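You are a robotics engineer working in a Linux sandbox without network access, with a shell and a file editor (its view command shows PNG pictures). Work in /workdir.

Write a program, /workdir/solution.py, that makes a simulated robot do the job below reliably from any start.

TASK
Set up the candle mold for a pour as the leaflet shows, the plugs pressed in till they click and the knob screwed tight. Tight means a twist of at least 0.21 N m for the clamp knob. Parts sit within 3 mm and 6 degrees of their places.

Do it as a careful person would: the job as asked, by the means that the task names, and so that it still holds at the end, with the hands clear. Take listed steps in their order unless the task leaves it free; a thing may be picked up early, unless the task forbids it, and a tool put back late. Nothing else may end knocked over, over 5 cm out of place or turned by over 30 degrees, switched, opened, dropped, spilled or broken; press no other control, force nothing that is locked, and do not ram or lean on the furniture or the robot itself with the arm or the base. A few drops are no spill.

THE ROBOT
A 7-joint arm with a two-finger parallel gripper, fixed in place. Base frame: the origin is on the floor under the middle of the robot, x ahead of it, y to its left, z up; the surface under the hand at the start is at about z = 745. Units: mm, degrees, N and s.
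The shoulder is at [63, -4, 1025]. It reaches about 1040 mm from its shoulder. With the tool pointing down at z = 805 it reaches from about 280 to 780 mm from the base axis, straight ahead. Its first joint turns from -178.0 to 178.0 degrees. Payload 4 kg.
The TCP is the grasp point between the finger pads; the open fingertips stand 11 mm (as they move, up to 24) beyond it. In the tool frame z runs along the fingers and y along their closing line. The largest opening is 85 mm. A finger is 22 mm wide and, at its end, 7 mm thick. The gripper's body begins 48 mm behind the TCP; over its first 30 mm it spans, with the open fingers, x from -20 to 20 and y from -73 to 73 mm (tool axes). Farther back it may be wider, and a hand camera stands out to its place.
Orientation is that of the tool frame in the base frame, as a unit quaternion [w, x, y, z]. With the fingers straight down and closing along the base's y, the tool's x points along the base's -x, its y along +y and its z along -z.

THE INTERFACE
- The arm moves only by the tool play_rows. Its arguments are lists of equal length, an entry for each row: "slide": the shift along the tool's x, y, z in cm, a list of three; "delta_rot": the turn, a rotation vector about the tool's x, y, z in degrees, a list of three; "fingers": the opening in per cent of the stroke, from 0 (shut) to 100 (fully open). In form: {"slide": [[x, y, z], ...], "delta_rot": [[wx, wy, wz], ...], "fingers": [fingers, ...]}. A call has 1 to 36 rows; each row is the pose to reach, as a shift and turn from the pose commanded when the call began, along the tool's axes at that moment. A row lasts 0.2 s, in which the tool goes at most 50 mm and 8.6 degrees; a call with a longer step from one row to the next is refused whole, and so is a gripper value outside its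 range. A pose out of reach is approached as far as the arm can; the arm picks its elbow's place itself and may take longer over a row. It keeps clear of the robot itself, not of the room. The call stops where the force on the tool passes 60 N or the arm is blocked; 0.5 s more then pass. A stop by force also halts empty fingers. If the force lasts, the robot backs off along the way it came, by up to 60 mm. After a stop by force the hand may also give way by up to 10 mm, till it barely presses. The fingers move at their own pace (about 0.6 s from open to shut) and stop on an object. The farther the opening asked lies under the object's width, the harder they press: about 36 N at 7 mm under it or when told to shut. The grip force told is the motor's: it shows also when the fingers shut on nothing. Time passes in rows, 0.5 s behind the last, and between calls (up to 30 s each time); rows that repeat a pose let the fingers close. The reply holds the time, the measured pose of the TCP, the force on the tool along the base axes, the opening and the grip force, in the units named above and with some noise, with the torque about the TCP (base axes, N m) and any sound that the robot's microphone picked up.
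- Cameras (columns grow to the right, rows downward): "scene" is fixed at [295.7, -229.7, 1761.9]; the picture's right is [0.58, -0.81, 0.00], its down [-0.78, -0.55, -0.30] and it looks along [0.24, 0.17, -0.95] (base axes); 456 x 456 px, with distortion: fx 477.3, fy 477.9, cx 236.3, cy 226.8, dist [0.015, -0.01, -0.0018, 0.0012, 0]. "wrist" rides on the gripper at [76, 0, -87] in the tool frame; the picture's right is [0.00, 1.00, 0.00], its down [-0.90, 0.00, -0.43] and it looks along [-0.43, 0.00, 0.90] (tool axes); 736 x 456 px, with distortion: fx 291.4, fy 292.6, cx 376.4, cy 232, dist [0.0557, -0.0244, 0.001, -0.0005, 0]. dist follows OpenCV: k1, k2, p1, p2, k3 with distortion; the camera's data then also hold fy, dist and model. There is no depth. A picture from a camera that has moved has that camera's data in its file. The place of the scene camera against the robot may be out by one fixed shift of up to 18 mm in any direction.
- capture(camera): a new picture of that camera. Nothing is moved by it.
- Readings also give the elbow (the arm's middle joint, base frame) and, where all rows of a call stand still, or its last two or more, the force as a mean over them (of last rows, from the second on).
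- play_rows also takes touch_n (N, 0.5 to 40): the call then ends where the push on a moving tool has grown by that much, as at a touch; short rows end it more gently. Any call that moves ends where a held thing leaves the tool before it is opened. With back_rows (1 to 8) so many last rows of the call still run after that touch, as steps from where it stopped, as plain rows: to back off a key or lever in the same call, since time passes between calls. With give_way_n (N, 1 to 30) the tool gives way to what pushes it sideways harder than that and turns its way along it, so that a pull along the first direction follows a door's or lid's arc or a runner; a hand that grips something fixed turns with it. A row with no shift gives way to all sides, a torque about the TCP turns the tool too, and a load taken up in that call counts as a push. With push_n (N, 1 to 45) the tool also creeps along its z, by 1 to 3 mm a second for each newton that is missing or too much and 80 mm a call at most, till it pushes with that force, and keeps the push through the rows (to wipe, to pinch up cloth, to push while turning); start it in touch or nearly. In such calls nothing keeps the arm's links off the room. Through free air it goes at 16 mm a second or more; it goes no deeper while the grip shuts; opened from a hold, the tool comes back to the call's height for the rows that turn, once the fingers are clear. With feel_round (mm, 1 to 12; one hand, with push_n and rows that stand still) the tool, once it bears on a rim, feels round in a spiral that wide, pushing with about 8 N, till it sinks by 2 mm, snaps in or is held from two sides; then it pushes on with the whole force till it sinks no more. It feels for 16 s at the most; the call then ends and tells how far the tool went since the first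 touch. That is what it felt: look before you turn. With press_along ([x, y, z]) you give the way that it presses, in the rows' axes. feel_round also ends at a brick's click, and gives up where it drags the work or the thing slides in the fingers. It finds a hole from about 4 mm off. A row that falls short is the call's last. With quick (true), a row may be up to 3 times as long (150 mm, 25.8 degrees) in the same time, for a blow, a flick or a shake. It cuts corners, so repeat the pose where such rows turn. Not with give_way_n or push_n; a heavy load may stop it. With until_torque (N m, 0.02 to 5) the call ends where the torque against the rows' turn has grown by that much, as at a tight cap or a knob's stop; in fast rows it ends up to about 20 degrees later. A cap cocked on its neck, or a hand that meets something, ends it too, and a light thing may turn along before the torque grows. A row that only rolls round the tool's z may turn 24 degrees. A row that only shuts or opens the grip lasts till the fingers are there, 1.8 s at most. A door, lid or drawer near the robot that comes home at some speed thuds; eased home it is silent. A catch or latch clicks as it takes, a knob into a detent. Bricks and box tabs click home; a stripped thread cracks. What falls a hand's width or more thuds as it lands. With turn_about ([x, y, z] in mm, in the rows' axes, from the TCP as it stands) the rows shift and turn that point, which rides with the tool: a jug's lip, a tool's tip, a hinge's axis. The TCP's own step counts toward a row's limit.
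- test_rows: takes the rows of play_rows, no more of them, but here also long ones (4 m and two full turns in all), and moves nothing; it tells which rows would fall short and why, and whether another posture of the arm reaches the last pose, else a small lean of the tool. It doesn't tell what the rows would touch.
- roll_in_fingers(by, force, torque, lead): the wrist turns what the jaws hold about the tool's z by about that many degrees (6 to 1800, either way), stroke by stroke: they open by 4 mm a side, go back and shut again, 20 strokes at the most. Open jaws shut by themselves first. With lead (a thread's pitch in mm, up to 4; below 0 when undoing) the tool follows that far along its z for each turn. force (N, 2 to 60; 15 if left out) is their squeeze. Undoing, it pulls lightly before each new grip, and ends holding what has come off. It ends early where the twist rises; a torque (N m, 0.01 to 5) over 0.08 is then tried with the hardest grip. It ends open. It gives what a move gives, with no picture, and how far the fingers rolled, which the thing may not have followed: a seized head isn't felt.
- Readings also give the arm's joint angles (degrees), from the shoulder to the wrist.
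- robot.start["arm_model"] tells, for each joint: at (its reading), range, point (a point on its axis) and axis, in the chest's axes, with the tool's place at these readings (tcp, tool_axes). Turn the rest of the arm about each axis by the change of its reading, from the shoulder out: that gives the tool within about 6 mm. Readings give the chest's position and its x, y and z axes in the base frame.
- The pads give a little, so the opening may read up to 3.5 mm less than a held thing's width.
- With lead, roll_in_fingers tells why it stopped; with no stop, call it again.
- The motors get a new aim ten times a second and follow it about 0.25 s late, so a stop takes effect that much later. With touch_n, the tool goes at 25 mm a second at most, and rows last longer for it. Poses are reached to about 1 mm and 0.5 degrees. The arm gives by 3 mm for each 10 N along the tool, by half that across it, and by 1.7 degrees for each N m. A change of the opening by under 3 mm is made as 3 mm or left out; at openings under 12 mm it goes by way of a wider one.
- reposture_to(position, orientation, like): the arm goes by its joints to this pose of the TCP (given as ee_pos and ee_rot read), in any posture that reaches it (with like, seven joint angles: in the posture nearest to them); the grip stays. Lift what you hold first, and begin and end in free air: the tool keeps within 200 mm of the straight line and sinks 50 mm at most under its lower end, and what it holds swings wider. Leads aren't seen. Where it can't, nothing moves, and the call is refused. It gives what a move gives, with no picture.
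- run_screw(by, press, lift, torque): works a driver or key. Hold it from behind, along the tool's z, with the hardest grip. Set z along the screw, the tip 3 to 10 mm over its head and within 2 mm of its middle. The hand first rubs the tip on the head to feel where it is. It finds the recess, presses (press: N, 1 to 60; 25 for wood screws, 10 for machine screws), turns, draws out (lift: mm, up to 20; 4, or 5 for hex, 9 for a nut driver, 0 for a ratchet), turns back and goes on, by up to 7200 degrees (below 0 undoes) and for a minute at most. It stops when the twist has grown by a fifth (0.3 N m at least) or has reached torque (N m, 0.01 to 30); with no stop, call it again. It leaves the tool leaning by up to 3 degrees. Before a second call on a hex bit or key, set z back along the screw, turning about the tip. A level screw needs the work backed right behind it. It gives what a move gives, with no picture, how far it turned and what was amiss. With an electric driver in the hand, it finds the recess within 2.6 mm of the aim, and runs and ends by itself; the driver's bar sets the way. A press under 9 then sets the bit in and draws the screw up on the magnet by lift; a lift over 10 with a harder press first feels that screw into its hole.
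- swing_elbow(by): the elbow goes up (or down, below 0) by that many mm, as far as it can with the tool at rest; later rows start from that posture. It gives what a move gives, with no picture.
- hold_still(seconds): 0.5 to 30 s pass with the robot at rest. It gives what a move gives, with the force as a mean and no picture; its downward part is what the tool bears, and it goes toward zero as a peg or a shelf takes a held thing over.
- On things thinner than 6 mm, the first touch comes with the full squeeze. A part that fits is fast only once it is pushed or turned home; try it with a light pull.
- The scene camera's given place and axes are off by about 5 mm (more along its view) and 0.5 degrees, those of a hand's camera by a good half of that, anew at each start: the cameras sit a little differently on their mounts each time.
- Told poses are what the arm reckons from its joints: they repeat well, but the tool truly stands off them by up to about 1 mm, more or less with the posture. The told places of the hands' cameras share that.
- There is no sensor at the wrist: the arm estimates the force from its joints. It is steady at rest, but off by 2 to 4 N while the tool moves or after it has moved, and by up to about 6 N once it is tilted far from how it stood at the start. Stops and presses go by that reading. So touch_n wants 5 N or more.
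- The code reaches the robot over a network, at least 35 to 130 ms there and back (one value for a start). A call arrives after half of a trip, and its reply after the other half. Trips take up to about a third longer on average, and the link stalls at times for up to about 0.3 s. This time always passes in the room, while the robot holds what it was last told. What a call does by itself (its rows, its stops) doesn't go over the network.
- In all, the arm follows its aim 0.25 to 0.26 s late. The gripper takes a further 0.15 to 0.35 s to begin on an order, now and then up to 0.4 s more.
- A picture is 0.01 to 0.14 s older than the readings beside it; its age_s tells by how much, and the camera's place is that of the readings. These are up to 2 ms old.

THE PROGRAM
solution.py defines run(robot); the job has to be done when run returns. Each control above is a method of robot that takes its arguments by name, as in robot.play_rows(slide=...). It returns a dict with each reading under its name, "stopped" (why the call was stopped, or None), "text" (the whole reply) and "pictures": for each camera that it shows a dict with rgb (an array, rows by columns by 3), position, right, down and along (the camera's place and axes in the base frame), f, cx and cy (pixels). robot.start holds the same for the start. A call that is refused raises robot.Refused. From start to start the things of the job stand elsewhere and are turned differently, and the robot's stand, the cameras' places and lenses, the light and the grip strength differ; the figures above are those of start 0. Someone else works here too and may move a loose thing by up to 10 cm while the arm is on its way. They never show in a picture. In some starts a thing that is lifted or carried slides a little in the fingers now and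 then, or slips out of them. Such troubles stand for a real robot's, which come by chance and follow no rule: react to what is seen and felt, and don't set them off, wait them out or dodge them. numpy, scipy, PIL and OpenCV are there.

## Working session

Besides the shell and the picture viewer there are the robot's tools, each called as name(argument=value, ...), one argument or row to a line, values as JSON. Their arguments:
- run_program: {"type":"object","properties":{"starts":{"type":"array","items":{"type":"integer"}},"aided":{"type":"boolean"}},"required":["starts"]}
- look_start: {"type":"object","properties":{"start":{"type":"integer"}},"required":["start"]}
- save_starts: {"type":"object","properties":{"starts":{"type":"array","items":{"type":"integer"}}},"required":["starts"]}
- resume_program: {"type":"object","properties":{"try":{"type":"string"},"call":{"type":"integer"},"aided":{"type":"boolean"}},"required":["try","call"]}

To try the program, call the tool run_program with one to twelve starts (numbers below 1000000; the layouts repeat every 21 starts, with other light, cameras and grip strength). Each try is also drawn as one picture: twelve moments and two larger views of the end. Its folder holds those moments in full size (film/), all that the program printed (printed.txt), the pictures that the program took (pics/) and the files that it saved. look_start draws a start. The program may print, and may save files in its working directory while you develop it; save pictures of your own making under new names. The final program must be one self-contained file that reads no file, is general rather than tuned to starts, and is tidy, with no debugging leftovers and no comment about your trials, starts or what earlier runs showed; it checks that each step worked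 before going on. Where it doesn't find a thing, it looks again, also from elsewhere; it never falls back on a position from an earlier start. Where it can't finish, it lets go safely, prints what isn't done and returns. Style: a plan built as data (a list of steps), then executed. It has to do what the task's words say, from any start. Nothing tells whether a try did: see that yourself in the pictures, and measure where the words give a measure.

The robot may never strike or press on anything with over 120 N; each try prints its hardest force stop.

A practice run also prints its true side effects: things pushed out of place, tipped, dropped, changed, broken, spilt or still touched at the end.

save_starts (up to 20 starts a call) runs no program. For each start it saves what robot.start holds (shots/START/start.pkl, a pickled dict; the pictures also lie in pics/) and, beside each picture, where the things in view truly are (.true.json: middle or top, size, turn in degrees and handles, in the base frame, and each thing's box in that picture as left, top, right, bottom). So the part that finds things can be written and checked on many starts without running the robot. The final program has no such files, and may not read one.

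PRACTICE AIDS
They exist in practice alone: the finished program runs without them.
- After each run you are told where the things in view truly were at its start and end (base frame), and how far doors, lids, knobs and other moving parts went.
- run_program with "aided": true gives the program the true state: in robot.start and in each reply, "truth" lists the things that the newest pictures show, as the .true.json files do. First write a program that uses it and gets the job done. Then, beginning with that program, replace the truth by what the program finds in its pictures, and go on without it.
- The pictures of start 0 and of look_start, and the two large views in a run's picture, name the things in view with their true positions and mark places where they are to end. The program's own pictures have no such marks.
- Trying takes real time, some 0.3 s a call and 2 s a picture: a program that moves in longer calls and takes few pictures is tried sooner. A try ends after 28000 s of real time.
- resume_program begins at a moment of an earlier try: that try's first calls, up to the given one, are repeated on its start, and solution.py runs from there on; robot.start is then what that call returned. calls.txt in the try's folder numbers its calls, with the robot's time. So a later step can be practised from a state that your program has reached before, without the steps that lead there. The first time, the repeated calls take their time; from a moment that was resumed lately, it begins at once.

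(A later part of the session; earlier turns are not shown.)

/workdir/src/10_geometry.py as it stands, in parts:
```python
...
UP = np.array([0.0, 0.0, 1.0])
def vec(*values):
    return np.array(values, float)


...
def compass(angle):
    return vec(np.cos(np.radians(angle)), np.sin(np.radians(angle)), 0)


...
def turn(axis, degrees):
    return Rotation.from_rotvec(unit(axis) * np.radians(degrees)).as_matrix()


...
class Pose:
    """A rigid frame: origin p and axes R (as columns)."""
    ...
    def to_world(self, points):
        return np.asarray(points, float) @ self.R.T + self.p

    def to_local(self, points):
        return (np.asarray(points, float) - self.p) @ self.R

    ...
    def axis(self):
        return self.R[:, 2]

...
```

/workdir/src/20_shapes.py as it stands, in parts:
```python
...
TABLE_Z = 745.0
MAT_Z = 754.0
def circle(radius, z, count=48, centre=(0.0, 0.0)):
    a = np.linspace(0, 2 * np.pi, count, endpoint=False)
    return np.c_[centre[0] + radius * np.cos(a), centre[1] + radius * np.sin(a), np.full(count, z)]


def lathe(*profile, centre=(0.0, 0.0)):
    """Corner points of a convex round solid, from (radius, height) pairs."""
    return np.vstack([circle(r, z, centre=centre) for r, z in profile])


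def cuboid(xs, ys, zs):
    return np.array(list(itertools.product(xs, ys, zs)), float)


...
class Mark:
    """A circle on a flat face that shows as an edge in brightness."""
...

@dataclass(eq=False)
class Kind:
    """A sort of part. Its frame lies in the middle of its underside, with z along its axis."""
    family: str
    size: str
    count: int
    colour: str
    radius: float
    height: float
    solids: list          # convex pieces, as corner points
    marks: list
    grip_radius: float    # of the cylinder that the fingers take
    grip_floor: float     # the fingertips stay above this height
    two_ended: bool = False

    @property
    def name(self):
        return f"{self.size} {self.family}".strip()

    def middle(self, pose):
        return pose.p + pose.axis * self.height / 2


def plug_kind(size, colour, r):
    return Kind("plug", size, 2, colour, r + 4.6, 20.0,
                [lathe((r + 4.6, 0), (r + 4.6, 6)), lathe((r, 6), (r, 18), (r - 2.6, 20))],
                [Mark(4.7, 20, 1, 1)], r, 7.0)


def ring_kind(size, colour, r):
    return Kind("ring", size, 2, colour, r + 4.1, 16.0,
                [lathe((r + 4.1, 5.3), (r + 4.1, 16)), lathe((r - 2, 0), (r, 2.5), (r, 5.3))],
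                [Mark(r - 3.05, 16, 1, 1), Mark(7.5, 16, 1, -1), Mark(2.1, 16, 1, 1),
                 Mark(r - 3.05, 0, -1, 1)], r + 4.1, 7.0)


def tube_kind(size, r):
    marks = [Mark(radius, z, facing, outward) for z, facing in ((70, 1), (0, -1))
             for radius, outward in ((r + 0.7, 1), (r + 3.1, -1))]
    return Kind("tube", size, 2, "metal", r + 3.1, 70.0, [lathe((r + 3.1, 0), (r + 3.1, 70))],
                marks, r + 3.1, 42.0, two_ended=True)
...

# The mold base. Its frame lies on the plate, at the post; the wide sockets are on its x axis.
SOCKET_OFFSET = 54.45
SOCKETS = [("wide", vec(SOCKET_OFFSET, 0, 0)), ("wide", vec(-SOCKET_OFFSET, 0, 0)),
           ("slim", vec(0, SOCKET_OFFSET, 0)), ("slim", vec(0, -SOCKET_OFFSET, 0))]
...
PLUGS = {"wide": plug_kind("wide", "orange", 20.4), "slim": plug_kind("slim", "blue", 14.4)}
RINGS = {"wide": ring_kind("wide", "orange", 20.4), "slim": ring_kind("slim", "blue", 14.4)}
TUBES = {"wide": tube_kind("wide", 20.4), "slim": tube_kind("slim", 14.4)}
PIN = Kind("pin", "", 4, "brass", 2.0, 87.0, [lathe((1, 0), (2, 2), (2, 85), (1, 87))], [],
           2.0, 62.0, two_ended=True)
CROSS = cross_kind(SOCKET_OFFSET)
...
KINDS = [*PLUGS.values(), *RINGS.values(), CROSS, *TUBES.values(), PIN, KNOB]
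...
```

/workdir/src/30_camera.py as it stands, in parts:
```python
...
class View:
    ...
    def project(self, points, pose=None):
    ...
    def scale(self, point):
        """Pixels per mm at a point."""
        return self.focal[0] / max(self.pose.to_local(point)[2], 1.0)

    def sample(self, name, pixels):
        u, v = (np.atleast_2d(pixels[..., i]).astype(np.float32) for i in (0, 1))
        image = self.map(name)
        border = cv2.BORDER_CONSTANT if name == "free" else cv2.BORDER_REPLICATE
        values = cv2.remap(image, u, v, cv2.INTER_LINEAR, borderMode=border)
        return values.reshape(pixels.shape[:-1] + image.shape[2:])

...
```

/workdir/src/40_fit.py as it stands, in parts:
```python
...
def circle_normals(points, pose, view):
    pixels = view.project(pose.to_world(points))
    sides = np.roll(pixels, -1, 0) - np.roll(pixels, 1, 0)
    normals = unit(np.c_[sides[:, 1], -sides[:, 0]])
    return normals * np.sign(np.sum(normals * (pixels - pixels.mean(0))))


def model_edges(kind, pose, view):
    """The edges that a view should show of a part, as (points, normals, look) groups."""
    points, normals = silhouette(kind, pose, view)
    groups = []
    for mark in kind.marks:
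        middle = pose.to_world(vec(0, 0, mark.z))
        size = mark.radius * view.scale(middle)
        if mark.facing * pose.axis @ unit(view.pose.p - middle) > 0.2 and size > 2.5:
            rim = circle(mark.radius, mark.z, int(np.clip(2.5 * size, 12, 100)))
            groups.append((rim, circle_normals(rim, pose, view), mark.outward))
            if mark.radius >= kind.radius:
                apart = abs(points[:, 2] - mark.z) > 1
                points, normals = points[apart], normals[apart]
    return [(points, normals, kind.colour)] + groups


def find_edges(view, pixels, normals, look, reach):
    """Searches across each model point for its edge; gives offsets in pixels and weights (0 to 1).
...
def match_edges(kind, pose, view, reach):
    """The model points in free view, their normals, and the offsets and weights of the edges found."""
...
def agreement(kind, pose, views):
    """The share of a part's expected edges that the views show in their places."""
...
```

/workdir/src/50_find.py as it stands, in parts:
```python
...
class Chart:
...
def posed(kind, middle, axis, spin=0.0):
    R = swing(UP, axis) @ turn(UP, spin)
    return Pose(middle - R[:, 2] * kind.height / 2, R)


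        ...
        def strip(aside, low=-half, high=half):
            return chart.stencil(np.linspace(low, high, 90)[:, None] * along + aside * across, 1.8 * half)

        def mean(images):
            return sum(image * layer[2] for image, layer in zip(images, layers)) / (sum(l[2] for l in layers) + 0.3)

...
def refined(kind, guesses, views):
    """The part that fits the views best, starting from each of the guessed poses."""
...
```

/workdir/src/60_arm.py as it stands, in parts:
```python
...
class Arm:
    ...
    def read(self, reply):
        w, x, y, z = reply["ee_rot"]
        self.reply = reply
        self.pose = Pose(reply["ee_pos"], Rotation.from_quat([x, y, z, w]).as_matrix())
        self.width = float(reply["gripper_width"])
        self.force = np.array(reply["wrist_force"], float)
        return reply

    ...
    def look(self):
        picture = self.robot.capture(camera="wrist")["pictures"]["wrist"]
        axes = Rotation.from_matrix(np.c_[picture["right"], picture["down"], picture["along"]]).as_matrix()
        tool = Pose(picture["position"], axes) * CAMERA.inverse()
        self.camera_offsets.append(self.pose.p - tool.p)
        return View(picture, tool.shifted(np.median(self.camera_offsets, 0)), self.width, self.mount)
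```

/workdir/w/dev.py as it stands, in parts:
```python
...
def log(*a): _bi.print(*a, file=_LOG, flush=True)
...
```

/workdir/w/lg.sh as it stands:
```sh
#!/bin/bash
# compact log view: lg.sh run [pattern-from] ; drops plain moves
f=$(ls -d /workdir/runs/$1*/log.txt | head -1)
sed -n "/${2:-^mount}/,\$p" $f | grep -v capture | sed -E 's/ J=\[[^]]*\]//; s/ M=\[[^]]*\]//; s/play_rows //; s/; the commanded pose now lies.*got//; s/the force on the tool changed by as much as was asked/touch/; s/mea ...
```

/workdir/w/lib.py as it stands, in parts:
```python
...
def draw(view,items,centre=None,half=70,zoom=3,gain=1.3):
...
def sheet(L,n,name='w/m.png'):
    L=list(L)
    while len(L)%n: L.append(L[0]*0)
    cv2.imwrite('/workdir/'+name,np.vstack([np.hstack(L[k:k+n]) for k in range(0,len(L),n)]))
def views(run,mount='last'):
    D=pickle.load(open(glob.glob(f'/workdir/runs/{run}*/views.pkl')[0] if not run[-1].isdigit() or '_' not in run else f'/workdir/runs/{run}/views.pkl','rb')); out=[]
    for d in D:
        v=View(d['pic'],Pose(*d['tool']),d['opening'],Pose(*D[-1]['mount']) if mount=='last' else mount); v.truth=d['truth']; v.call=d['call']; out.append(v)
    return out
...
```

run_program(
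  starts=[0],
)

```text
start 0: the program ran to its end; ended at 901 s after 403 calls; force stops 0; side effects: none; picture: runs/009_start0/film.png
truly, at the start (base frame, mm): wick pin middle [710.0, -94.0, 797.0], turned -90.0 degrees; wide mold tube middle [645.0, 253.0, 789.0], turned -125.0 degrees; wide centering ring middle [416.0, 21.0, 753.0], turned 139.0 degrees; wick pin middle [710.0, -134.0, 797.0], turned -90.0 degrees; slim mold tube middle [659.0, -84.0, 789.0], turned -56.0 degrees; slim centering ring middle [704.0, 9.0, 762.0], turned -37.0 degrees; wick pin middle [710.0, -174.0, 797.0], turned -90.0 degrees; slim mold tube middle [585.0, 403.0, 789.0], turned 145.0 degrees; slim centering ring middle [545.0, -238.0, 762.0], turned 177.0 degrees; wick pin middle [710.0, -214.0, 797.0], turned -90.0 degrees; wide mold tube middle [687.0, 402.0, 789.0], turned -164.0 degrees; wide centering ring middle [615.0, -165.0, 762.0], turned -90.0 degrees; clamp cross middle [555.0, -342.0, 762.0], turned -42.0 degrees; wide mold plug middle [493.0, 325.0, 764.0], turned -75.0 degrees; slim mold plug middle [404.0, -63.0, 755.0], turned -119.0 degrees; slim mold plug middle [743.0, 151.0, 764.0], turned -79.0 degrees
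truly, at the end (base frame, mm): wick pin middle [619.0, 79.0, 816.0], turned -83.0 degrees; wide mold tube middle [619.0, 78.0, 807.0], turned -141.0 degrees; wide centering ring middle [541.0, 1.0, 844.0], turned 115.0 degrees; wick pin middle [542.0, 2.0, 816.0], turned -76.0 degrees; slim mold tube middle [619.0, 2.0, 807.0], turned -84.0 degrees; slim centering ring middle [618.0, 1.0, 844.0], turned 0.0 degrees; wick pin middle [542.0, 79.0, 816.0], turned -53.0 degrees; slim mold tube middle [542.0, 78.0, 807.0], turned 78.0 degrees; slim centering ring middle [542.0, 78.0, 844.0], turned -136.0 degrees; wick pin middle [619.0, 2.0, 816.0], turned -75.0 degrees; wide mold tube middle [542.0, 1.0, 807.0], turned 164.0 degrees; wide centering ring middle [618.0, 79.0, 844.0], turned -52.0 degrees; clamp cross middle [580.0, 40.0, 860.0], turned 0.0 degrees; slim mold plug middle [619.0, 2.0, 776.0], turned 155.0 degrees; slim mold plug middle [542.0, 79.0, 776.0], turned -87.0 degrees; wide mold plug middle [542.0, 2.0, 776.0], turned -128.0 degrees
```

```bash
cd /workdir; w/lg.sh 009 '^STEP' | grep -v -E '^  #[0-9]+ [0-9]+  t=.*g=[0-9.]+ $' | grep -v swing_elbow | sed -E 's/ t=[0-9.]+//' | cut -c1-250
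```

```text
STEP wide plug [54.45  0.    0.  ] calls 31
take wide plug [492.91 325.93 764.29] pitch 10 cost 6.3 True
 seen [492.58 325.46 764.22] moved [-0.33 -0.47 -0.07] tilt 0.0 [0.8, 0.75]
  #37 8 {'touch_n': 10} p=[493.3, 326.5, 784.6] F=[-0.3, -0.1, -0.5] w=54.0 g=0.1 
 hold off [-0.3   0.26  0.45] width 37.3
 put price 0.2
 in hand [-1.03  0.11  0.8 ] [ 0.   -0.11  0.  ] 0.51 0.9
  #45 7 {'touch_n': 8} p=[619.7, 79.1, 798.0] F=[0.6, 1.0, 0.1] w=40.5 g=33.3 stopped in row 7: touch
 touched at [ 0.1  -0.01  1.16]
  #46 12 {'push_n': 45, 'press_along': [0.16752228711309408, -0.002560407538898645, 0.9858649641982581]} p=[619.8, 79.0, 795.8] F=[-15.7, -1.9, 45.2] w=40.5 g=32.4  | heard: snap
 pressed to [ 0.2  -0.11 -1.04]
 SEATED wide plug [ 0.56 -0.41  0.39] tilt 0.0 0.69
STEP wide plug [-54.45   0.     0.  ] calls 53
take wide plug [615.09 174.87 764.07] pitch -10 cost 6.2 True
 seen [614.98 174.3  764.43] moved [-0.1  -0.57  0.36] tilt 0.0 [0.63, 0.92]
  #59 8 {'touch_n': 10} p=[614.6, 174.4, 784.5] F=[1.7, 1.3, 2.1] w=54.3 g=0.1 
 hold off [-0.79  0.48  0.35] width 37.5
 put price 0.1
 in hand [-0.25  0.16  0.19] [-0.    0.93  0.  ] 0.84 0.87
  #68 7 {'touch_n': 8} p=[541.5, 1.8, 798.1] F=[1.6, 1.9, 0.1] w=40.8 g=35.9 stopped in row 7: touch
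 touched at [ 0.16 -0.36  1.17]
  #69 12 {'push_n': 45, 'press_along': [-0.17653450943282112, -0.002539583169060813, 0.9842911751593839]} p=[541.6, 1.8, 795.8] F=[-14.5, 1.5, 44.5] w=40.8 g=35.7  | heard: snap
 pressed to [ 0.26 -0.36 -1.13]
 SEATED wide plug [ 0.48 -0.25  0.1 ] tilt 0.0 0.62
STEP slim plug [ 0.   54.45  0.  ] calls 76
take slim plug [743.18 151.85 764.46] pitch -10 cost 6.1 True
 seen [743.23 151.44 764.47] moved [ 0.06 -0.42  0.01] tilt 0.0 [0.81, 0.86]
  #82 8 {'touch_n': 10} p=[741.9, 151.4, 786.1] F=[0.5, 1.6, 0.4] w=42.1 g=0.0 
 hold off [0.17 0.14 0.39] width 25.9
 put price 0.2
 in hand [-0.55  0.11  0.67] [-0.   -0.26  0.  ] 0.85 0.91
  #90 7 {'touch_n': 8} p=[541.1, 79.1, 799.6] F=[0.1, 1.8, 0.6] w=29.2 g=35.7 stopped in row 7: touch
 touched at [0.93 0.   1.6 ]
  #91 12 {'push_n': 45, 'press_along': [-0.17647085187024822, -0.004294281732139405, 0.9842964988176042]} p=[541.3, 79.1, 796.7] F=[-11.9, -1.2, 44.9] w=29.2 g=36.0  | heard: snap
 pressed to [ 1.13  0.   -1.3 ]
 SEATED slim plug [ 0.55 -0.47  0.58] tilt 0.0 0.61
STEP slim plug [  0.   -54.45   0.  ] calls 98
take slim plug [403.46 -63.07 754.32] pitch 10 cost 7.7 True
 seen [403.94 -62.93 755.58] moved [0.48 0.14 1.26] tilt 0.0 [0.83, 0.85]
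  #104 8 {'touch_n': 10} p=[404.9, -61.9, 776.6] F=[2.0, 2.1, 1.1] w=42.1 g=0.0 
 hold off [ 0.2   1.29 -0.1 ] width 26.5
 put price 2.5
 in hand [-1.24  0.05  1.6 ] [-0.    0.03 -0.  ] 0.69 0.91
  #111 7 {'touch_n': 8} p=[619.3, 1.3, 799.2] F=[1.0, 1.4, 1.7] w=28.9 g=35.4 stopped in row 7: touch
 touched at [0.77 0.04 1.62]
  #112 12 {'push_n': 45, 'press_along': [0.1711702925445966, -0.0010370306357750103, 0.9852409124258175]} p=[619.5, 1.0, 796.8] F=[-13.4, 0.9, 45.4] w=28.9 g=35.8  | heard: snap
 pressed to [ 0.97 -0.26 -0.78]
 SEATED slim plug [ 0.89 -0.29  0.29] tilt 0.0 0.6
STEP pin [54.45  0.    0.  ] calls 119
take pin [710.07 -92.63 796.8 ] pitch 0 cost 0.4 True
 seen [710.98 -93.27 797.87] moved [ 0.91 -0.64  1.07] tilt 1.7 [0.76, 0.75]
  #125 10 {'touch_n': 10} p=[711.7, -92.4, 839.8] F=[0.9, 1.0, -0.5] w=16.7 g=0.1 
 hold off [ 0.35  0.   -0.46] width 4.1
 put price 0.0
 in hand [-1.17  0.03  0.22] [-0.   -0.59  0.  ] 0.37 0.43
  #132 14 {'touch_n': 8} p=[619.1, 79.0, 858.1] F=[0.9, 1.3, 1.3] w=4.1 g=31.7 stopped in row 13: touch
 touched at [ 0.32 -0.24  4.49]
 SEATED pin [ 1.53 -0.25  4.19] tilt 0.9 0.23
STEP pin [-54.45   0.     0.  ] calls 138
take pin [ 710.58 -132.78  796.95] pitch 0 cost 0.3 True
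 seen [ 710.83 -133.09  797.76] moved [ 0.25 -0.31  0.81] tilt 1.7 [0.74, 0.68]
  #144 10 {'touch_n': 10} p=[710.7, -131.3, 838.7] F=[-0.4, 0.6, 0.8] w=16.7 g=0.1 
 hold off [ 0.46 -0.07 -1.64] width 4.1
 put price 0.1
 in hand [-0.72  0.11  0.15] [-0.   -0.34  0.  ] 0.25 0.25
  #150 14 {'touch_n': 8} p=[541.1, 2.0, 856.8] F=[1.5, -1.8, -0.2] w=4.1 g=32.1 stopped in row 12: touch
 touched at [-0.27 -0.14  4.38]
 SEATED pin [-0.58 -0.41  2.66] tilt 0.5 0.24
STEP pin [ 0.   54.45  0.  ] calls 157
take pin [ 710.63 -172.85  794.63] pitch 0 cost 1.0 True
 seen [ 711.14 -173.37  797.46] moved [ 0.51 -0.52  2.83] tilt 1.9 [0.73, 0.68]
  #163 10 {'touch_n': 10} p=[711.5, -171.9, 839.0] F=[-0.2, 1.5, -1.3] w=16.7 g=0.1 
 hold off [ 0.41 -0.06 -1.03] width 4.1
 put price 0.2
 in hand [-2.47  0.03 -0.07] [-0.  -1.7  0. ] 0.43 0.62
  #169 14 {'touch_n': 8} p=[542.0, 79.2, 856.9] F=[0.1, 0.6, 1.2] w=4.1 g=32.2 stopped in row 12: touch
 touched at [0.39 0.05 3.86]
 SEATED pin [ 0.89 -0.25  3.1 ] tilt 0.6 0.27
STEP pin [  0.   -54.45   0.  ] calls 176
take pin [ 710.77 -213.13  796.04] pitch 0 cost 0.4 True
 seen [ 711.41 -213.35  798.21] moved [ 0.64 -0.22  2.17] tilt 1.9 [0.68, 0.77]
  #182 10 {'touch_n': 10} p=[711.2, -211.9, 839.2] F=[1.3, -0.2, 2.5] w=16.7 g=0.1 
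 hold off [ 1.1  -0.1  -1.89] width 4.1
 put price 0.1
 in hand [-1.52  0.06  0.24] [-0.   -0.79 -0.  ] 0.34 0.41
  #189 14 {'touch_n': 8} p=[618.4, 2.2, 856.9] F=[-0.3, -1.5, 2.2] w=4.1 g=31.8 stopped in row 11: touch
 touched at [ 0.47 -0.06  4.72]
 SEATED pin [ 0.44 -0.41  3.87] tilt 1.2 0.3
STEP wide tube [54.45  0.    0.  ] calls 195
take wide tube [645.13 253.43 789.3 ] pitch 0 cost 0.4 True
 seen [645.32 253.46 789.31] moved [0.19 0.02 0.01] tilt 0.0 [0.81, 0.79]
  #202 10 {'touch_n': 10} p=[645.0, 254.0, 818.1] F=[-1.1, 0.9, 1.6] w=60.5 g=0.0 
 hold off [0.09 0.67 0.64] width 46.7
 put price 0.1
 in hand [ 0.1   0.24 -0.24] [ 0.   -0.24 -0.  ] 0.69 0.71
  #211 12 {'touch_n': 8} p=[619.0, 78.6, 836.6] F=[0.8, 0.8, 0.2] w=46.7 g=35.2 stopped in row 12: touch
 touched at [ 0.5  -0.6   0.55]
 SEATED wide tube [ 0.46 -0.51  0.36] tilt 0.0 0.83
STEP wide tube [-54.45   0.     0.  ] calls 217
take wide tube [686.88 402.67 788.29] pitch -10 cost 6.3 True
 seen [687.15 402.39 789.14] moved [ 0.28 -0.27  0.85] tilt 0.0 [0.73, 0.9]
  #223 10 {'touch_n': 10} p=[685.9, 402.4, 818.1] F=[0.6, 2.3, 1.1] w=59.9 g=0.0 
 hold off [-0.32  0.59  1.08] width 45.6
 put price 0.0
 in hand [ 0.04  0.19 -0.56] [-0.   -0.01  0.  ] 0.48 0.55
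  #229 12 {'touch_n': 8} p=[540.8, 2.0, 836.5] F=[2.8, 1.5, 1.5] w=45.6 g=35.4 stopped in row 12: touch
 touched at [ 0.35 -0.15  0.08]
 SEATED wide tube [ 0.43 -0.26  0.05] tilt 0.0 0.76
STEP slim tube [ 0.   54.45  0.  ] calls 235
take slim tube [584.94 403.59 788.78] pitch 0 cost 1.9 True
 seen [585.05 403.25 789.09] moved [ 0.12 -0.34  0.31] tilt 0.0 [0.67, 0.84]
  #241 10 {'touch_n': 10} p=[584.3, 403.4, 819.7] F=[0.0, 1.8, 1.2] w=47.5 g=0.1 
 hold off [0.57 0.76 1.85] width 34.0
 put price 0.9
 in hand [ 0.89  0.28 -1.52] [ 0.   -0.45  0.  ] 0.5 0.62
  #250 12 {'touch_n': 8} p=[541.4, 79.2, 839.0] F=[0.7, 3.5, -0.1] w=34.0 g=35.6 stopped in row 12: touch
 touched at [ 0.31 -0.18  0.12]
 SEATED slim tube [ 0.54 -0.67  0.49] tilt 0.0 0.86
STEP slim tube [  0.   -54.45   0.  ] calls 256
take slim tube [659.17 -83.13 788.9 ] pitch 0 cost 1.8 True
 seen [659.82 -83.67 789.21] moved [ 0.65 -0.54  0.31] tilt 0.0 [0.82, 0.81]
  #262 10 {'touch_n': 10} p=[658.8, -83.3, 817.7] F=[0.4, 1.4, 1.6] w=48.1 g=0.1 
 hold off [-0.16 -0.73  0.74] width 34.0
 put price 1.1
 in hand [ 0.12  0.04 -1.21] [-0.  -0.5  0. ] 0.49 0.61
  #272 12 {'touch_n': 8} p=[619.0, 2.1, 838.1] F=[2.3, 1.1, 0.8] w=34.0 g=34.8 stopped in row 12: touch
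 touched at [ 0.53 -0.2   0.34]
 SEATED slim tube [ 0.36 -0.18  0.43] tilt 0.0 0.77
STEP wide ring [54.45  0.    0.  ] calls 278
take wide ring [ 615.33 -164.6   761.73] pitch 0 cost 6.4 True
 seen [ 615.6  -164.76  761.98] moved [ 0.27 -0.16  0.26] tilt 0.0 [0.87, 0.88]
  #284 7 {'touch_n': 10} p=[614.4, -164.6, 780.9] F=[0.7, 2.1, 1.2] w=62.1 g=0.0 
 hold off [ 0.05 -0.41  0.2 ] width 48.3
 put price 6.2
 in hand [-0.33  0.17  0.31] [-0.    1.01 -0.  ] 0.6 0.69
  #294 14 {'touch_n': 8} p=[618.6, 79.2, 864.4] F=[1.8, -1.0, 0.6] w=48.3 g=35.0 stopped in row 14: touch
 touched at [ 0.22  0.04 -0.59]
 SEATED wide ring [-0.    0.05 -0.52] tilt 0.0 0.86
STEP wide ring [-54.45   0.     0.  ] calls 300
take wide ring [416.4   21.83 753.01] pitch 0 cost 7.2 True
 seen [416.1   21.6  752.94] moved [-0.3  -0.23 -0.07] tilt 0.0 [0.81, 0.81]
  #306 7 {'touch_n': 10} p=[415.7, 22.0, 772.5] F=[0.3, 0.5, 0.0] w=62.1 g=0.0 
 hold off [0.07 0.59 0.54] width 48.3
 put price 6.2
 in hand [-0.3   0.16  0.38] [-0.    1.42 -0.  ] 0.55 0.63
  #312 14 {'touch_n': 8} p=[541.6, 1.9, 864.7] F=[2.6, 2.4, 0.0] w=48.3 g=35.1 stopped in row 14: touch
 touched at [ 0.13 -0.22 -0.62]
 SEATED wide ring [ 0.25 -0.22 -0.34] tilt 0.0 0.79
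STEP slim ring [ 0.   54.45  0.  ] calls 319
take slim ring [ 545.46 -237.44  761.59] pitch 0 cost 6.6 True
 seen [ 545.67 -237.6   761.98] moved [ 0.21 -0.16  0.39] tilt 0.0 [0.87, 0.86]
  #325 7 {'touch_n': 10} p=[544.5, -236.9, 781.8] F=[0.0, 2.0, 0.2] w=50.5 g=0.0 
 hold off [ 0.28 -0.54 -0.5 ] width 36.7
 put price 6.8
 in hand [-0.76  0.09  1.49] [-0.    1.43 -0.  ] 0.61 0.72
  #335 14 {'touch_n': 8} p=[541.4, 79.5, 865.4] F=[-0.3, 2.0, -1.8] w=36.7 g=35.2 stopped in row 14: touch
 touched at [ 0.28  0.38 -0.59]
 SEATED slim ring [ 0.29 -0.04 -0.71] tilt 0.0 0.85
STEP slim ring [  0.   -54.45   0.  ] calls 341
take slim ring [704.43   9.59 761.59] pitch 0 cost 7.0 True
 seen [704.36   9.52 761.8 ] moved [-0.07 -0.07  0.2 ] tilt 0.0 [0.88, 0.9]
  #347 7 {'touch_n': 10} p=[703.8, 9.3, 782.2] F=[0.6, 1.4, 0.9] w=50.5 g=0.1 
 hold off [ 0.46 -0.39 -1.02] width 36.7
 put price 6.8
 in hand [-0.72  0.11  0.65] [0.   1.85 0.  ] 0.54 0.73
  #354 14 {'touch_n': 8} p=[618.3, 2.0, 864.7] F=[0.9, 1.6, 1.5] w=36.7 g=29.5 stopped in row 14: touch
 touched at [ 0.   -0.22 -0.77]
 SEATED slim ring [ 0.02 -0.43 -0.91] tilt 0.0 0.85
STEP cross [0. 0. 0.] calls 360
take cross [ 555.47 -341.67  760.96] pitch 0 cost 6.1 True
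 seen [ 555.54 -341.79  761.54] moved [ 0.08 -0.12  0.57] tilt 8.1 [0.88, 0.82]
  #367 7 {'touch_n': 10} p=[555.1, -345.1, 780.9] F=[0.3, 1.8, 0.3] w=36.7 g=0.1 
 hold off [ 0.11 -0.49 -1.1 ] width 24.0
 put price 5.9
 in hand [0.17 0.37 0.11] [-0.    0.14  0.  ] 0.66 0.68
  #373 20 {'touch_n': 8} p=[580.2, 40.0, 880.3] F=[1.7, 1.0, -0.1] w=24.0 g=29.3 stopped in row 20: touch
 touched at [ 0.13 -0.68 -0.7 ]
 SEATED cross [ 0.56 -0.36 -0.52] tilt 0.0 0.68
STEP knob [0. 0. 0.] calls 379
take knob [ 693.45 -248.28  762.46] pitch 0 cost 2.9 True
 seen [ 693.51 -248.68  762.67] moved [ 0.06 -0.4   0.21] tilt 0.0 [0.8, 0.75]
  #385 7 {'touch_n': 10} p=[693.2, -247.9, 780.9] F=[1.8, 1.3, 1.0] w=45.1 g=0.0 
 hold off [ 0.04  0.12 -0.07] width 32.1
 put price 1.6
 in hand [0.17 0.12 0.41] [-0.    4.19 -0.  ] 0.64 0.89
  #393 12 {'touch_n': 8} p=[580.8, 40.6, 904.6] F=[1.2, 0.6, 1.4] w=31.6 g=35.4 stopped in row 9: touch
 touched at [ 0.77 -0.08  6.61]
  #394 roll_in_fingers 0 {'by': 1800, 'force': 15, 'torque': 0.3, 'lead': 1.25} p=[580.6, 40.4, 900.7] F=[0.1, 1.6, -1.1] w=47.5 g=0.0  | fingers rolled: 920.0 | strokes: 6
 rolled to [ 0.57 -0.28  2.71]
  #395 roll_in_fingers 0 {'by': 1800, 'force': 15, 'torque': 0.3, 'lead': 1.25} p=[581.6, 40.0, 899.0] F=[-0.9, 1.6, -0.1] w=47.5 g=0.0  | fingers rolled: 720.0 | strokes: 5
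 rolled to [ 1.57 -0.68  1.01]
  #396 roll_in_fingers 0 {'by': 1800, 'force': 15, 'torque': 0.3, 'lead': 1.25} p=[580.3, 40.2, 896.8] F=[1.1, 0.2, 0.3] w=47.5 g=0.0  | fingers rolled: 502.0 | strokes: 5 | stopped: the twist at the wrist rose to the torque asked for
 rolled to [ 0.27 -0.48 -1.19]
 SEATED knob [ 1.    0.09 -1.73] tilt 0.0 0.65
cpu 54
```

View /workdir/runs/009_start0/film.png

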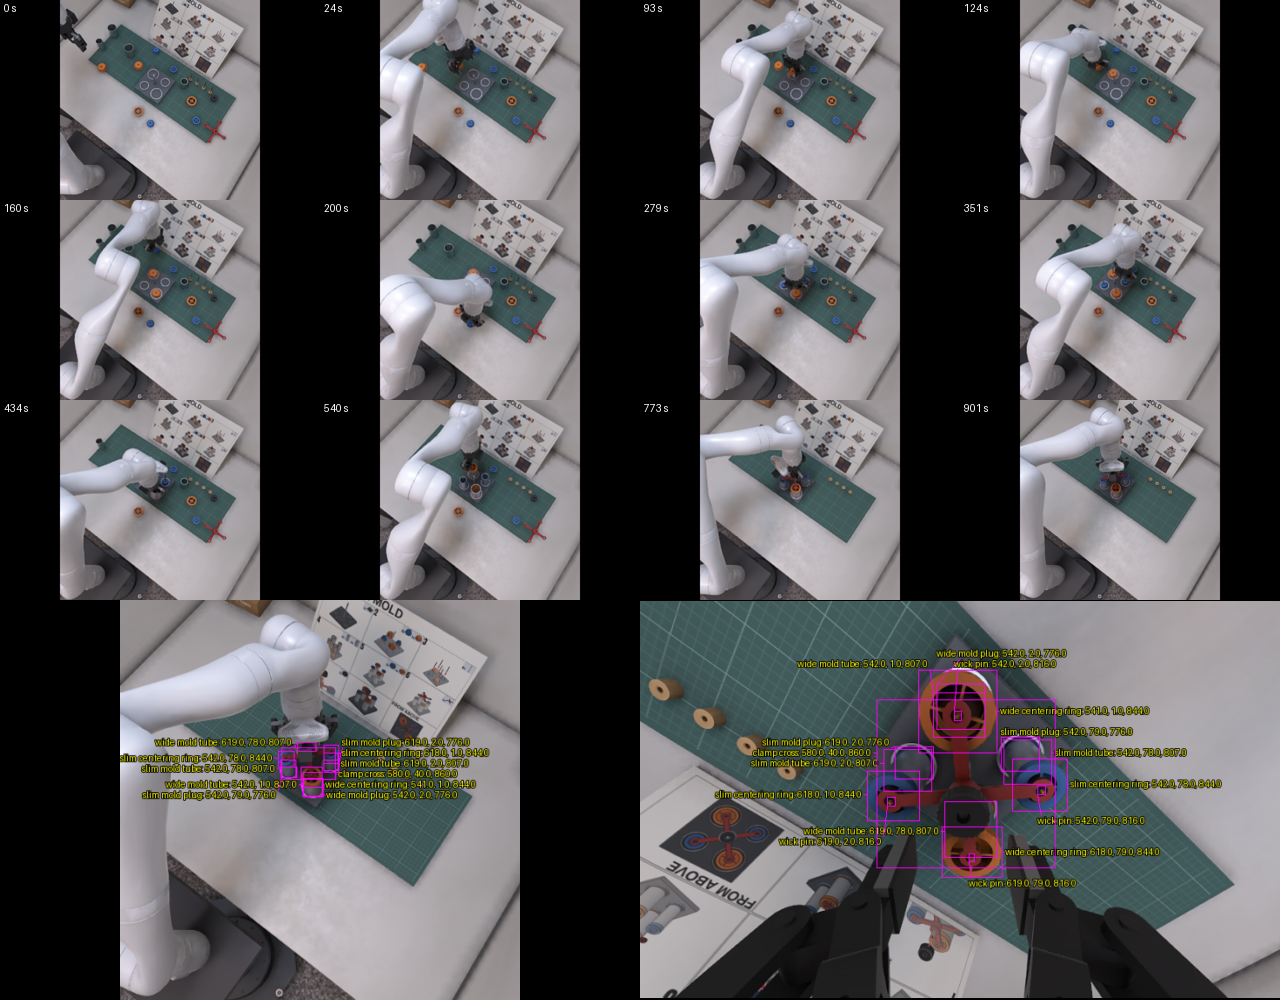

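```bash
cd /workdir && grep -n -E "capture|^STEP" runs/009_start0/log.txt | awk '/STEP/{printf "\n%s %s:",$2,$3} /capture/{printf " %s",$NF}'; cat > /tmp/t.py <<'E'
exec(open('/workdir/w/lib.py').read())
V=views('009_start0')
sheet([np.clip(V[i].rgb[:,:,::-1]*1.2,0,255).astype(np.uint8)[60:400,120:620] for i in (46,47,48,49,52,54,57,77,104)],3)
E
python3 /tmp/t.py
```

```text
 0 1 2 3 4 5 6 7 8 9 10 11 12 13 14
wide plug: 15 16 17 18 19
wide plug: 20 21 22 23 24
slim plug: 25 26 27 28 29
slim plug: 30 31 32 33 34
pin [54.45: 35 36 37 38 39
pin [-54.45: 40 41 42 43 44
pin [: 45 46 47 48 49
pin [: 50 51 52 53 54
wide tube: 55 56 57 58 59
wide tube: 60 61 62 63 64
slim tube: 65 66 67 68 69
slim tube: 70 71 72 73 74
wide ring: 75 76 77 78 79
wide ring: 80 81 82 83 84
slim ring: 85 86 87 88 89
slim ring: 90 91 92 93 94
cross [0.: 95 96 97 98 99
knob [0.: 100 101 102 103 104
```

View /workdir/w/m.png

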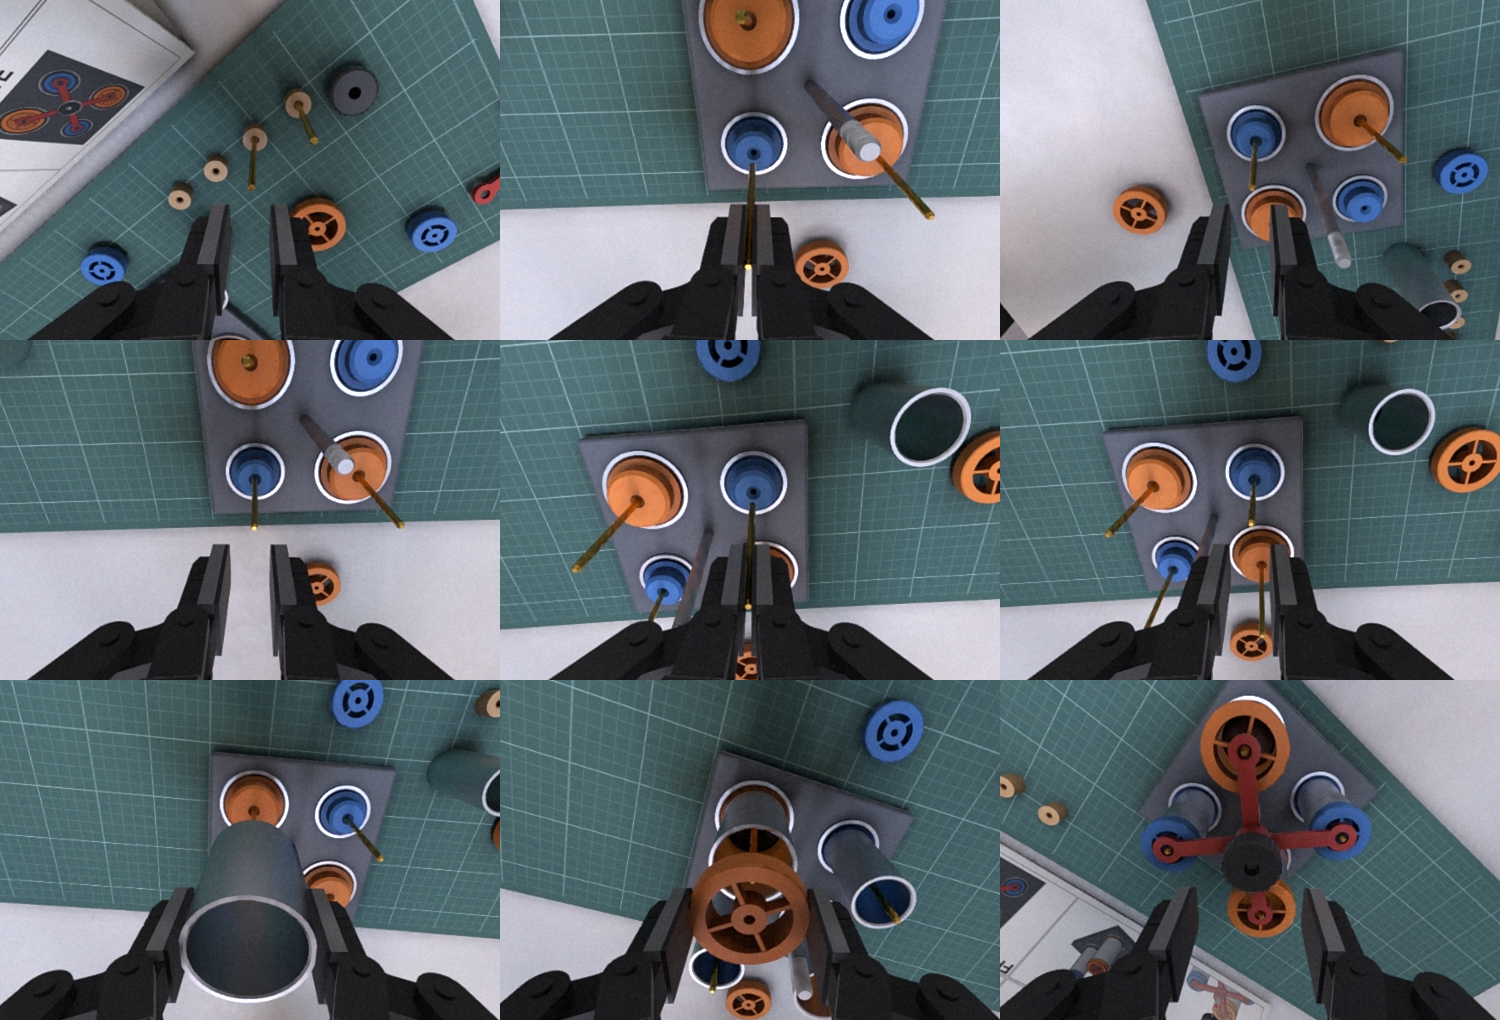

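```bash
cd /workdir && cat > /tmp/t.py <<'E'
exec(open('/workdir/w/lib.py').read())
import re,collections
V=views('009_start0'); txt=open('runs/009_start0/log.txt').read()
takes=re.findall(r'^take (.*?) \[(.*?)\]',txt,re.M); K={k.name:k for k in KINDS}
acc=collections.defaultdict(list); L=[]
for n,(name,p) in enumerate(takes):
    k=K[name]; W=V[15+5*n:17+5*n]; mid=np.array(p.split(),float)
    part=refined(k,[posed(k,mid,UP,s) for s in ((0,22,45,67) if k is CROSS else (0,))],W)
    lvl=TABLE_Z if part.pose.p[2]<750 else MAT_Z
    acc[name,'z'].append(part.pose.p[2]-lvl)
    for v in W:
        pts,nr,off,w=match_edges(k,part.pose,v,2.0); loc=part.pose.to_local(pts)
        for q,o,ww,pw in zip(loc,off,w,pts):
            r=np.hypot(q[0],q[1]); key=(round(r*2)/2,round(q[2]) if k.family not in('tube','pin') or q[2]<2.1 or q[2]>k.height-2.1 else 'side')
            if ww>.8: acc[name,key].append(o/v.scale(pw))
    if name in('knob','cross','slim ring','wide plug'): L+= [draw(v,[(k,part.pose)],half=50 if k is not CROSS else 100,zoom=3 if k is not CROSS else 1.5) for v in W]
for name in K:
    if name!='cross': print(name,'z',np.round(acc[name,'z'],1),{k:(round(float(np.median(v)),2),len(v)) for (n,k),v in acc.items() if n==name and k!='z' and len(v)>12})
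im=V[102].rgb[140:340,276:476,::-1]; L.append(cv2.resize(np.clip(im*2,0,255).astype(np.uint8),(300,300),interpolation=cv2.INTER_CUBIC))
im=V[102].rgb[240:440,276:476,::-1]; L.append(cv2.resize(np.clip(im*2,0,255).astype(np.uint8),(300,300),interpolation=cv2.INTER_CUBIC))
sheet(L[2:],4)
E
python3 /tmp/t.py | sed 's/np.float64//g'
```

```text
wide plug z [0.2 0.4] {(25.0, 6): (0.01, 135), (25.0, 0): (-0.36, 147), (20.5, 18): (-0.11, 140), (4.5, 20): (-0.08, 84)}
slim plug z [0.5 0.6] {(19.0, 6): (-0.04, 110), (19.0, 0): (-0.32, 133), (14.5, 18): (-0.08, 95), (4.5, 20): (-0.08, 81)}
wide ring z [-0.  -0.1] {(24.5, 16): (-0.26, 259), (24.5, 5): (-0.29, 173), (17.5, 16): (-0.03, 329), (7.5, 16): (-0.15, 141), (2.0, 16): (0.01, 48)}
slim ring z [-0.  -0.2] {(18.5, 16): (-0.24, 188), (18.5, 5): (-0.18, 139), (11.5, 16): (-0.04, 214), (7.5, 16): (-0.14, 142), (2.0, 16): (0.02, 48)}
wide tube z [0.3 0.1] {(23.5, 'side'): (0.05, 91), (23.5, 0): (-0.05, 105), (21.0, 70): (0.05, 398), (23.5, 70): (0.03, 384)}
slim tube z [0.1 0.2] {(17.5, 'side'): (0.0, 101), (17.5, 0): (-0.12, 80), (15.0, 70): (0.11, 284), (17.5, 70): (0.08, 299)}
pin z [ 0.3  0.3 -0.1  0.5] {(2.0, 85): (-0.15, 28), (2.0, 'side'): (-0.11, 310)}
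knob z [-0.3] {(16.0, 18): (-0.02, 79), (16.0, 6): (-0.1, 50), (4.5, 18): (-0.14, 40)}
```

View /workdir/w/m.png

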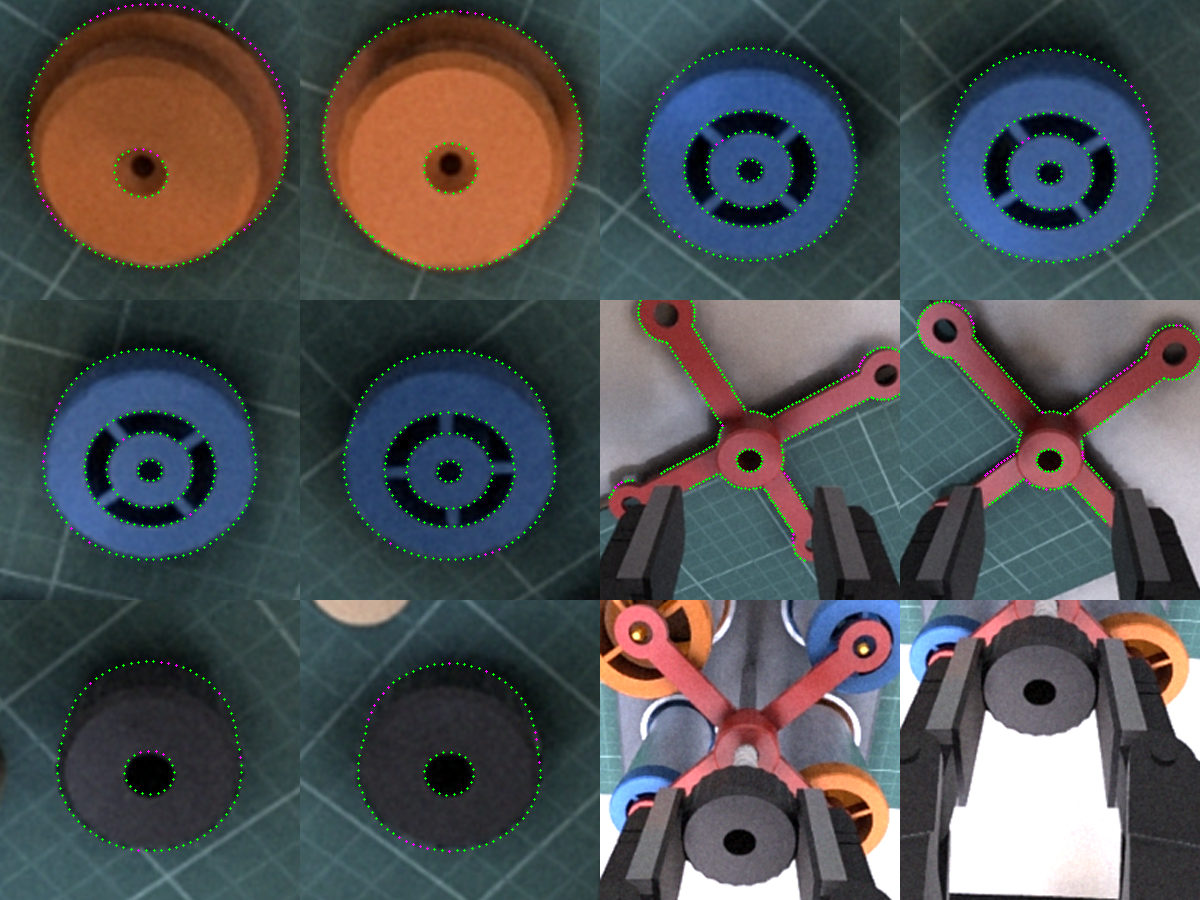

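```bash
cd /workdir && python3 - <<'E'
s=open('src/20_shapes.py').read()
a=s.index('@dataclass(eq=False)\nclass Kind')
s=s[:a]+'''@dataclass(eq=False)
class Kind:
    """A sort of part. Its frame lies in the middle of its underside, with z along its axis."""
    family: str
    size: str
    count: int
    colour: str
    radius: float
    height: float
    solids: list                # convex pieces, as corner points
    marks: list
    grip_radius: float          # of the cylinder that the fingers take
    grip_floor: float           # the fingertips stay above this height
    most_pitch: float           # how far the tool may lean against its axis while fitting it
    period: float = 0.0         # degrees after which it looks the same; 0 if it is round
    two_ended: bool = False
    sunk: float = 0.0           # how much of its foot is out of sight where it stands
    likely: float = 0.4         # the agreement with the views at which it may be there
    sure: float = 0.62          # and at which it is

    @property
    def name(self):
        return f"{self.size} {self.family}".strip()

    @property
    def open_width(self):
        return 2 * self.grip_radius + 13

    @property
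    def hover(self):
        """How far the hand stands back from its grasp to look."""
        return self.height - self.grip_floor + 32

    def middle(self, pose):
        return pose.p + pose.axis * self.height / 2


def plug_kind(size, colour, r):
    flange, boss = lathe((r + 3.8, 0), (r + 4.6, 1), (r + 4.6, 6)), lathe((r, 6), (r, 17.7), (r - 2.4, 20))
    return Kind("plug", size, 2, colour, r + 4.6, 20.0, [flange, boss], [Mark(4.6, 20, 1, 1)],
                grip_radius=r, grip_floor=7.0, most_pitch=10)


def ring_kind(size, colour, r):
    rim, spigot = lathe((r + 3.85, 5.3), (r + 3.85, 16)), lathe((r - 2, 0), (r, 2.5), (r, 5.3))
    marks = [Mark(r - 3.1, 16, 1, 1), Mark(7.35, 16, 1, -1), Mark(2.1, 16, 1, 1), Mark(r - 3.1, 0, -1, 1)]
    return Kind("ring", size, 2, colour, r + 3.85, 16.0, [rim, spigot], marks,
                grip_radius=r + 3.85, grip_floor=7.0, most_pitch=25, period=90)


def tube_kind(size, r):
    marks = [Mark(radius, z, facing, outward) for z, facing in ((70, 1), (0, -1))
             for radius, outward in ((r + 0.75, 1), (r + 3.15, -1))]
    return Kind("tube", size, 2, "metal", r + 3.1, 70.0, [lathe((r + 3.1, 0), (r + 3.1, 70))], marks,
                grip_radius=r + 3.1, grip_floor=42.0, most_pitch=30, two_ended=True, sure=0.55)


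def cross_kind(arm):
    ends = [lathe((8.7, 0), (8.7, 4.5), centre=arm * compass(a)[:2]) for a in (0, 90, 180, 270)]
    span = np.linspace(-arm, arm, 13)
    bars = [cuboid(span, (-4.6, 4.6), (0, 4.5)), cuboid((-4.6, 4.6), span, (0, 4.5))]
    return Kind("cross", "", 1, "red", arm + 8.7, 16.0, [lathe((11.9, 0), (11.9, 16))] + bars + ends,
                [Mark(4.5, 16, 1, 1)], grip_radius=11.9, grip_floor=5.5, most_pitch=20, period=90)


'''+s[s.index('# The mold base.'):s.index('PIN = Kind')]+'''PIN = Kind("pin", "", 4, "brass", 2.0, 87.0, [lathe((1, 0), (1.9, 2), (1.9, 85), (1, 87))], [],
           grip_radius=2.0, grip_floor=62.0, most_pitch=60, two_ended=True, sunk=16.0, likely=0.3, sure=0.5)
CROSS = cross_kind(SOCKET_OFFSET)
KNOB = Kind("knob", "", 1, "black", 16.0, 18.0, [lathe((15.9, 5), (15.9, 18)), lathe((8, 0), (8, 5))],
            [Mark(4.2, 18, 1, 1)], grip_radius=16.0, grip_floor=6.0, most_pitch=0)
KINDS = [*PLUGS.values(), *RINGS.values(), CROSS, *TUBES.values(), PIN, KNOB]
'''
open('src/20_shapes.py','w').write(s)
s=open('src/40_fit.py').read()
s=s.replace('''    groups = []
    for mark in kind.marks:''','''    if kind.sunk and pose.tilt < 15:
        points, normals = points[points[:, 2] > kind.sunk], normals[points[:, 2] > kind.sunk]
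    groups = []
    for mark in kind.marks:''')
open('src/40_fit.py','w').write(s)
E
cat > /tmp/t.py <<'E'
exec(open('/workdir/w/lib.py').read())
V=views('009_start0'); base=Pose(vec(580.1,40.6,766.1),turn(UP,45))
def test():
  for n,(size,spot) in enumerate(SOCKETS):
    t=Pose(base.to_world(spot+UP*6.5)); W=V[38+5*n:40+5*n]; p=refined(PIN,[t],W)
    e=Pose(base.to_world(SOCKETS[min(n+1,3)][1]+UP*6.5))
    print(p.pose.p-t.p,round(p.pose.tilt,1),round(p.score,2),[round(agreement(PIN,p.pose,[v]),2) for v in W],'absent',round(refined(PIN,[e],W).score,2), 'holder',round(refined(PIN,[Pose(vec(710.5,-93-40*n,754))],V[35+5*n:37+5*n]).score,2))
test()
v=V[49]; px=v.project(np.array([base.to_world(SOCKETS[k][1]+UP*z) for k in (1,2) for z in range(22,92,9)])); print(v.sample('hsv',px).T)
v=V[54]; px=v.project(np.array([base.to_world(SOCKETS[k][1]+UP*z) for k in (0,3) for z in range(22,92,9)])); print(v.sample('hsv',px).T)
for k,W,mid in ((KNOB,V[100:102],vec(693.5,-248.6,763)),(PLUGS['wide'],V[20:22],vec(615,174.3,764))):
    p=refined(k,[posed(k,mid,UP)],W); print(p.middle,p.score)
    for r in ((15.9,) if k is KNOB else (17.5,18,18.5)):
        rim=circle(r,k.height,60)
        for v in W: o,w=find_edges(v,v.project(p.pose.to_world(rim)),circle_normals(rim,p.pose,v),-1,2.0); print(r,np.median(o[w>.5])/v.scale(mid),w.mean())
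E
python3 /tmp/t.py
```

```text
[1.46 0.12 0.12] 1.0 0.31 [0.37, 0.26] absent 0.0 holder 0.87
[-0.48 -0.08 -1.06] 0.5 0.35 [0.3, 0.39] absent 0.0 holder 0.85
[ 1.18 -0.63 -0.42] 0.6 0.42 [0.37, 0.47] absent 0.0 holder 0.87
[ 0.9  -0.28 -0.41] 1.0 0.42 [0.49, 0.36] absent 0.42 holder 0.86
[[ 24.29  24.07  24.03  24.57  27.58  32.12  38.24  44.09 153.97 129.7  111.18  42.53  38.8   43.57  48.05  52.57]
 [  0.94   0.94   0.94   0.82   0.78   0.69   0.61   0.63   0.11   0.05   0.08   0.2    0.36   0.42   0.4    0.44]
 [ 98.25 110.02  92.06  73.39  60.8   58.4   54.2   50.17  31.99  34.48  34.48  40.02  42.36  39.53  41.67  40.11]]
[[ 24.53  23.73  24.1   27.71  31.19  34.01  38.52  45.02 193.52 177.8  115.78  51.34  53.25  52.53  53.26  40.75]
 [  0.94   0.91   0.89   0.7    0.69   0.62   0.62   0.6    0.28   0.15   0.08   0.17   0.28   0.36   0.4    0.6 ]
 [107.73 129.29 117.56  88.81  62.76  64.34  63.28  49.46  37.94  40.25  45.18  42.26  39.8   35.92  38.12  95.5 ]]
[ 693.48 -248.68  762.81] 0.7654169950268971
15.9 0.31545100741991833 0.34474626
15.9 0.6375712122856801 0.32607275
[614.99 174.31 764.62] 0.8101985044059735
17.5 0.7171599739968428 0.66974
17.5 0.5932275323824642 0.6677878
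18 0.20245883440987994 0.7247978
18 0.05880901626921012 0.7028063
18.5 -0.2906895078372342 0.75987893
18.5 -0.43801207652901275 0.95841205
```

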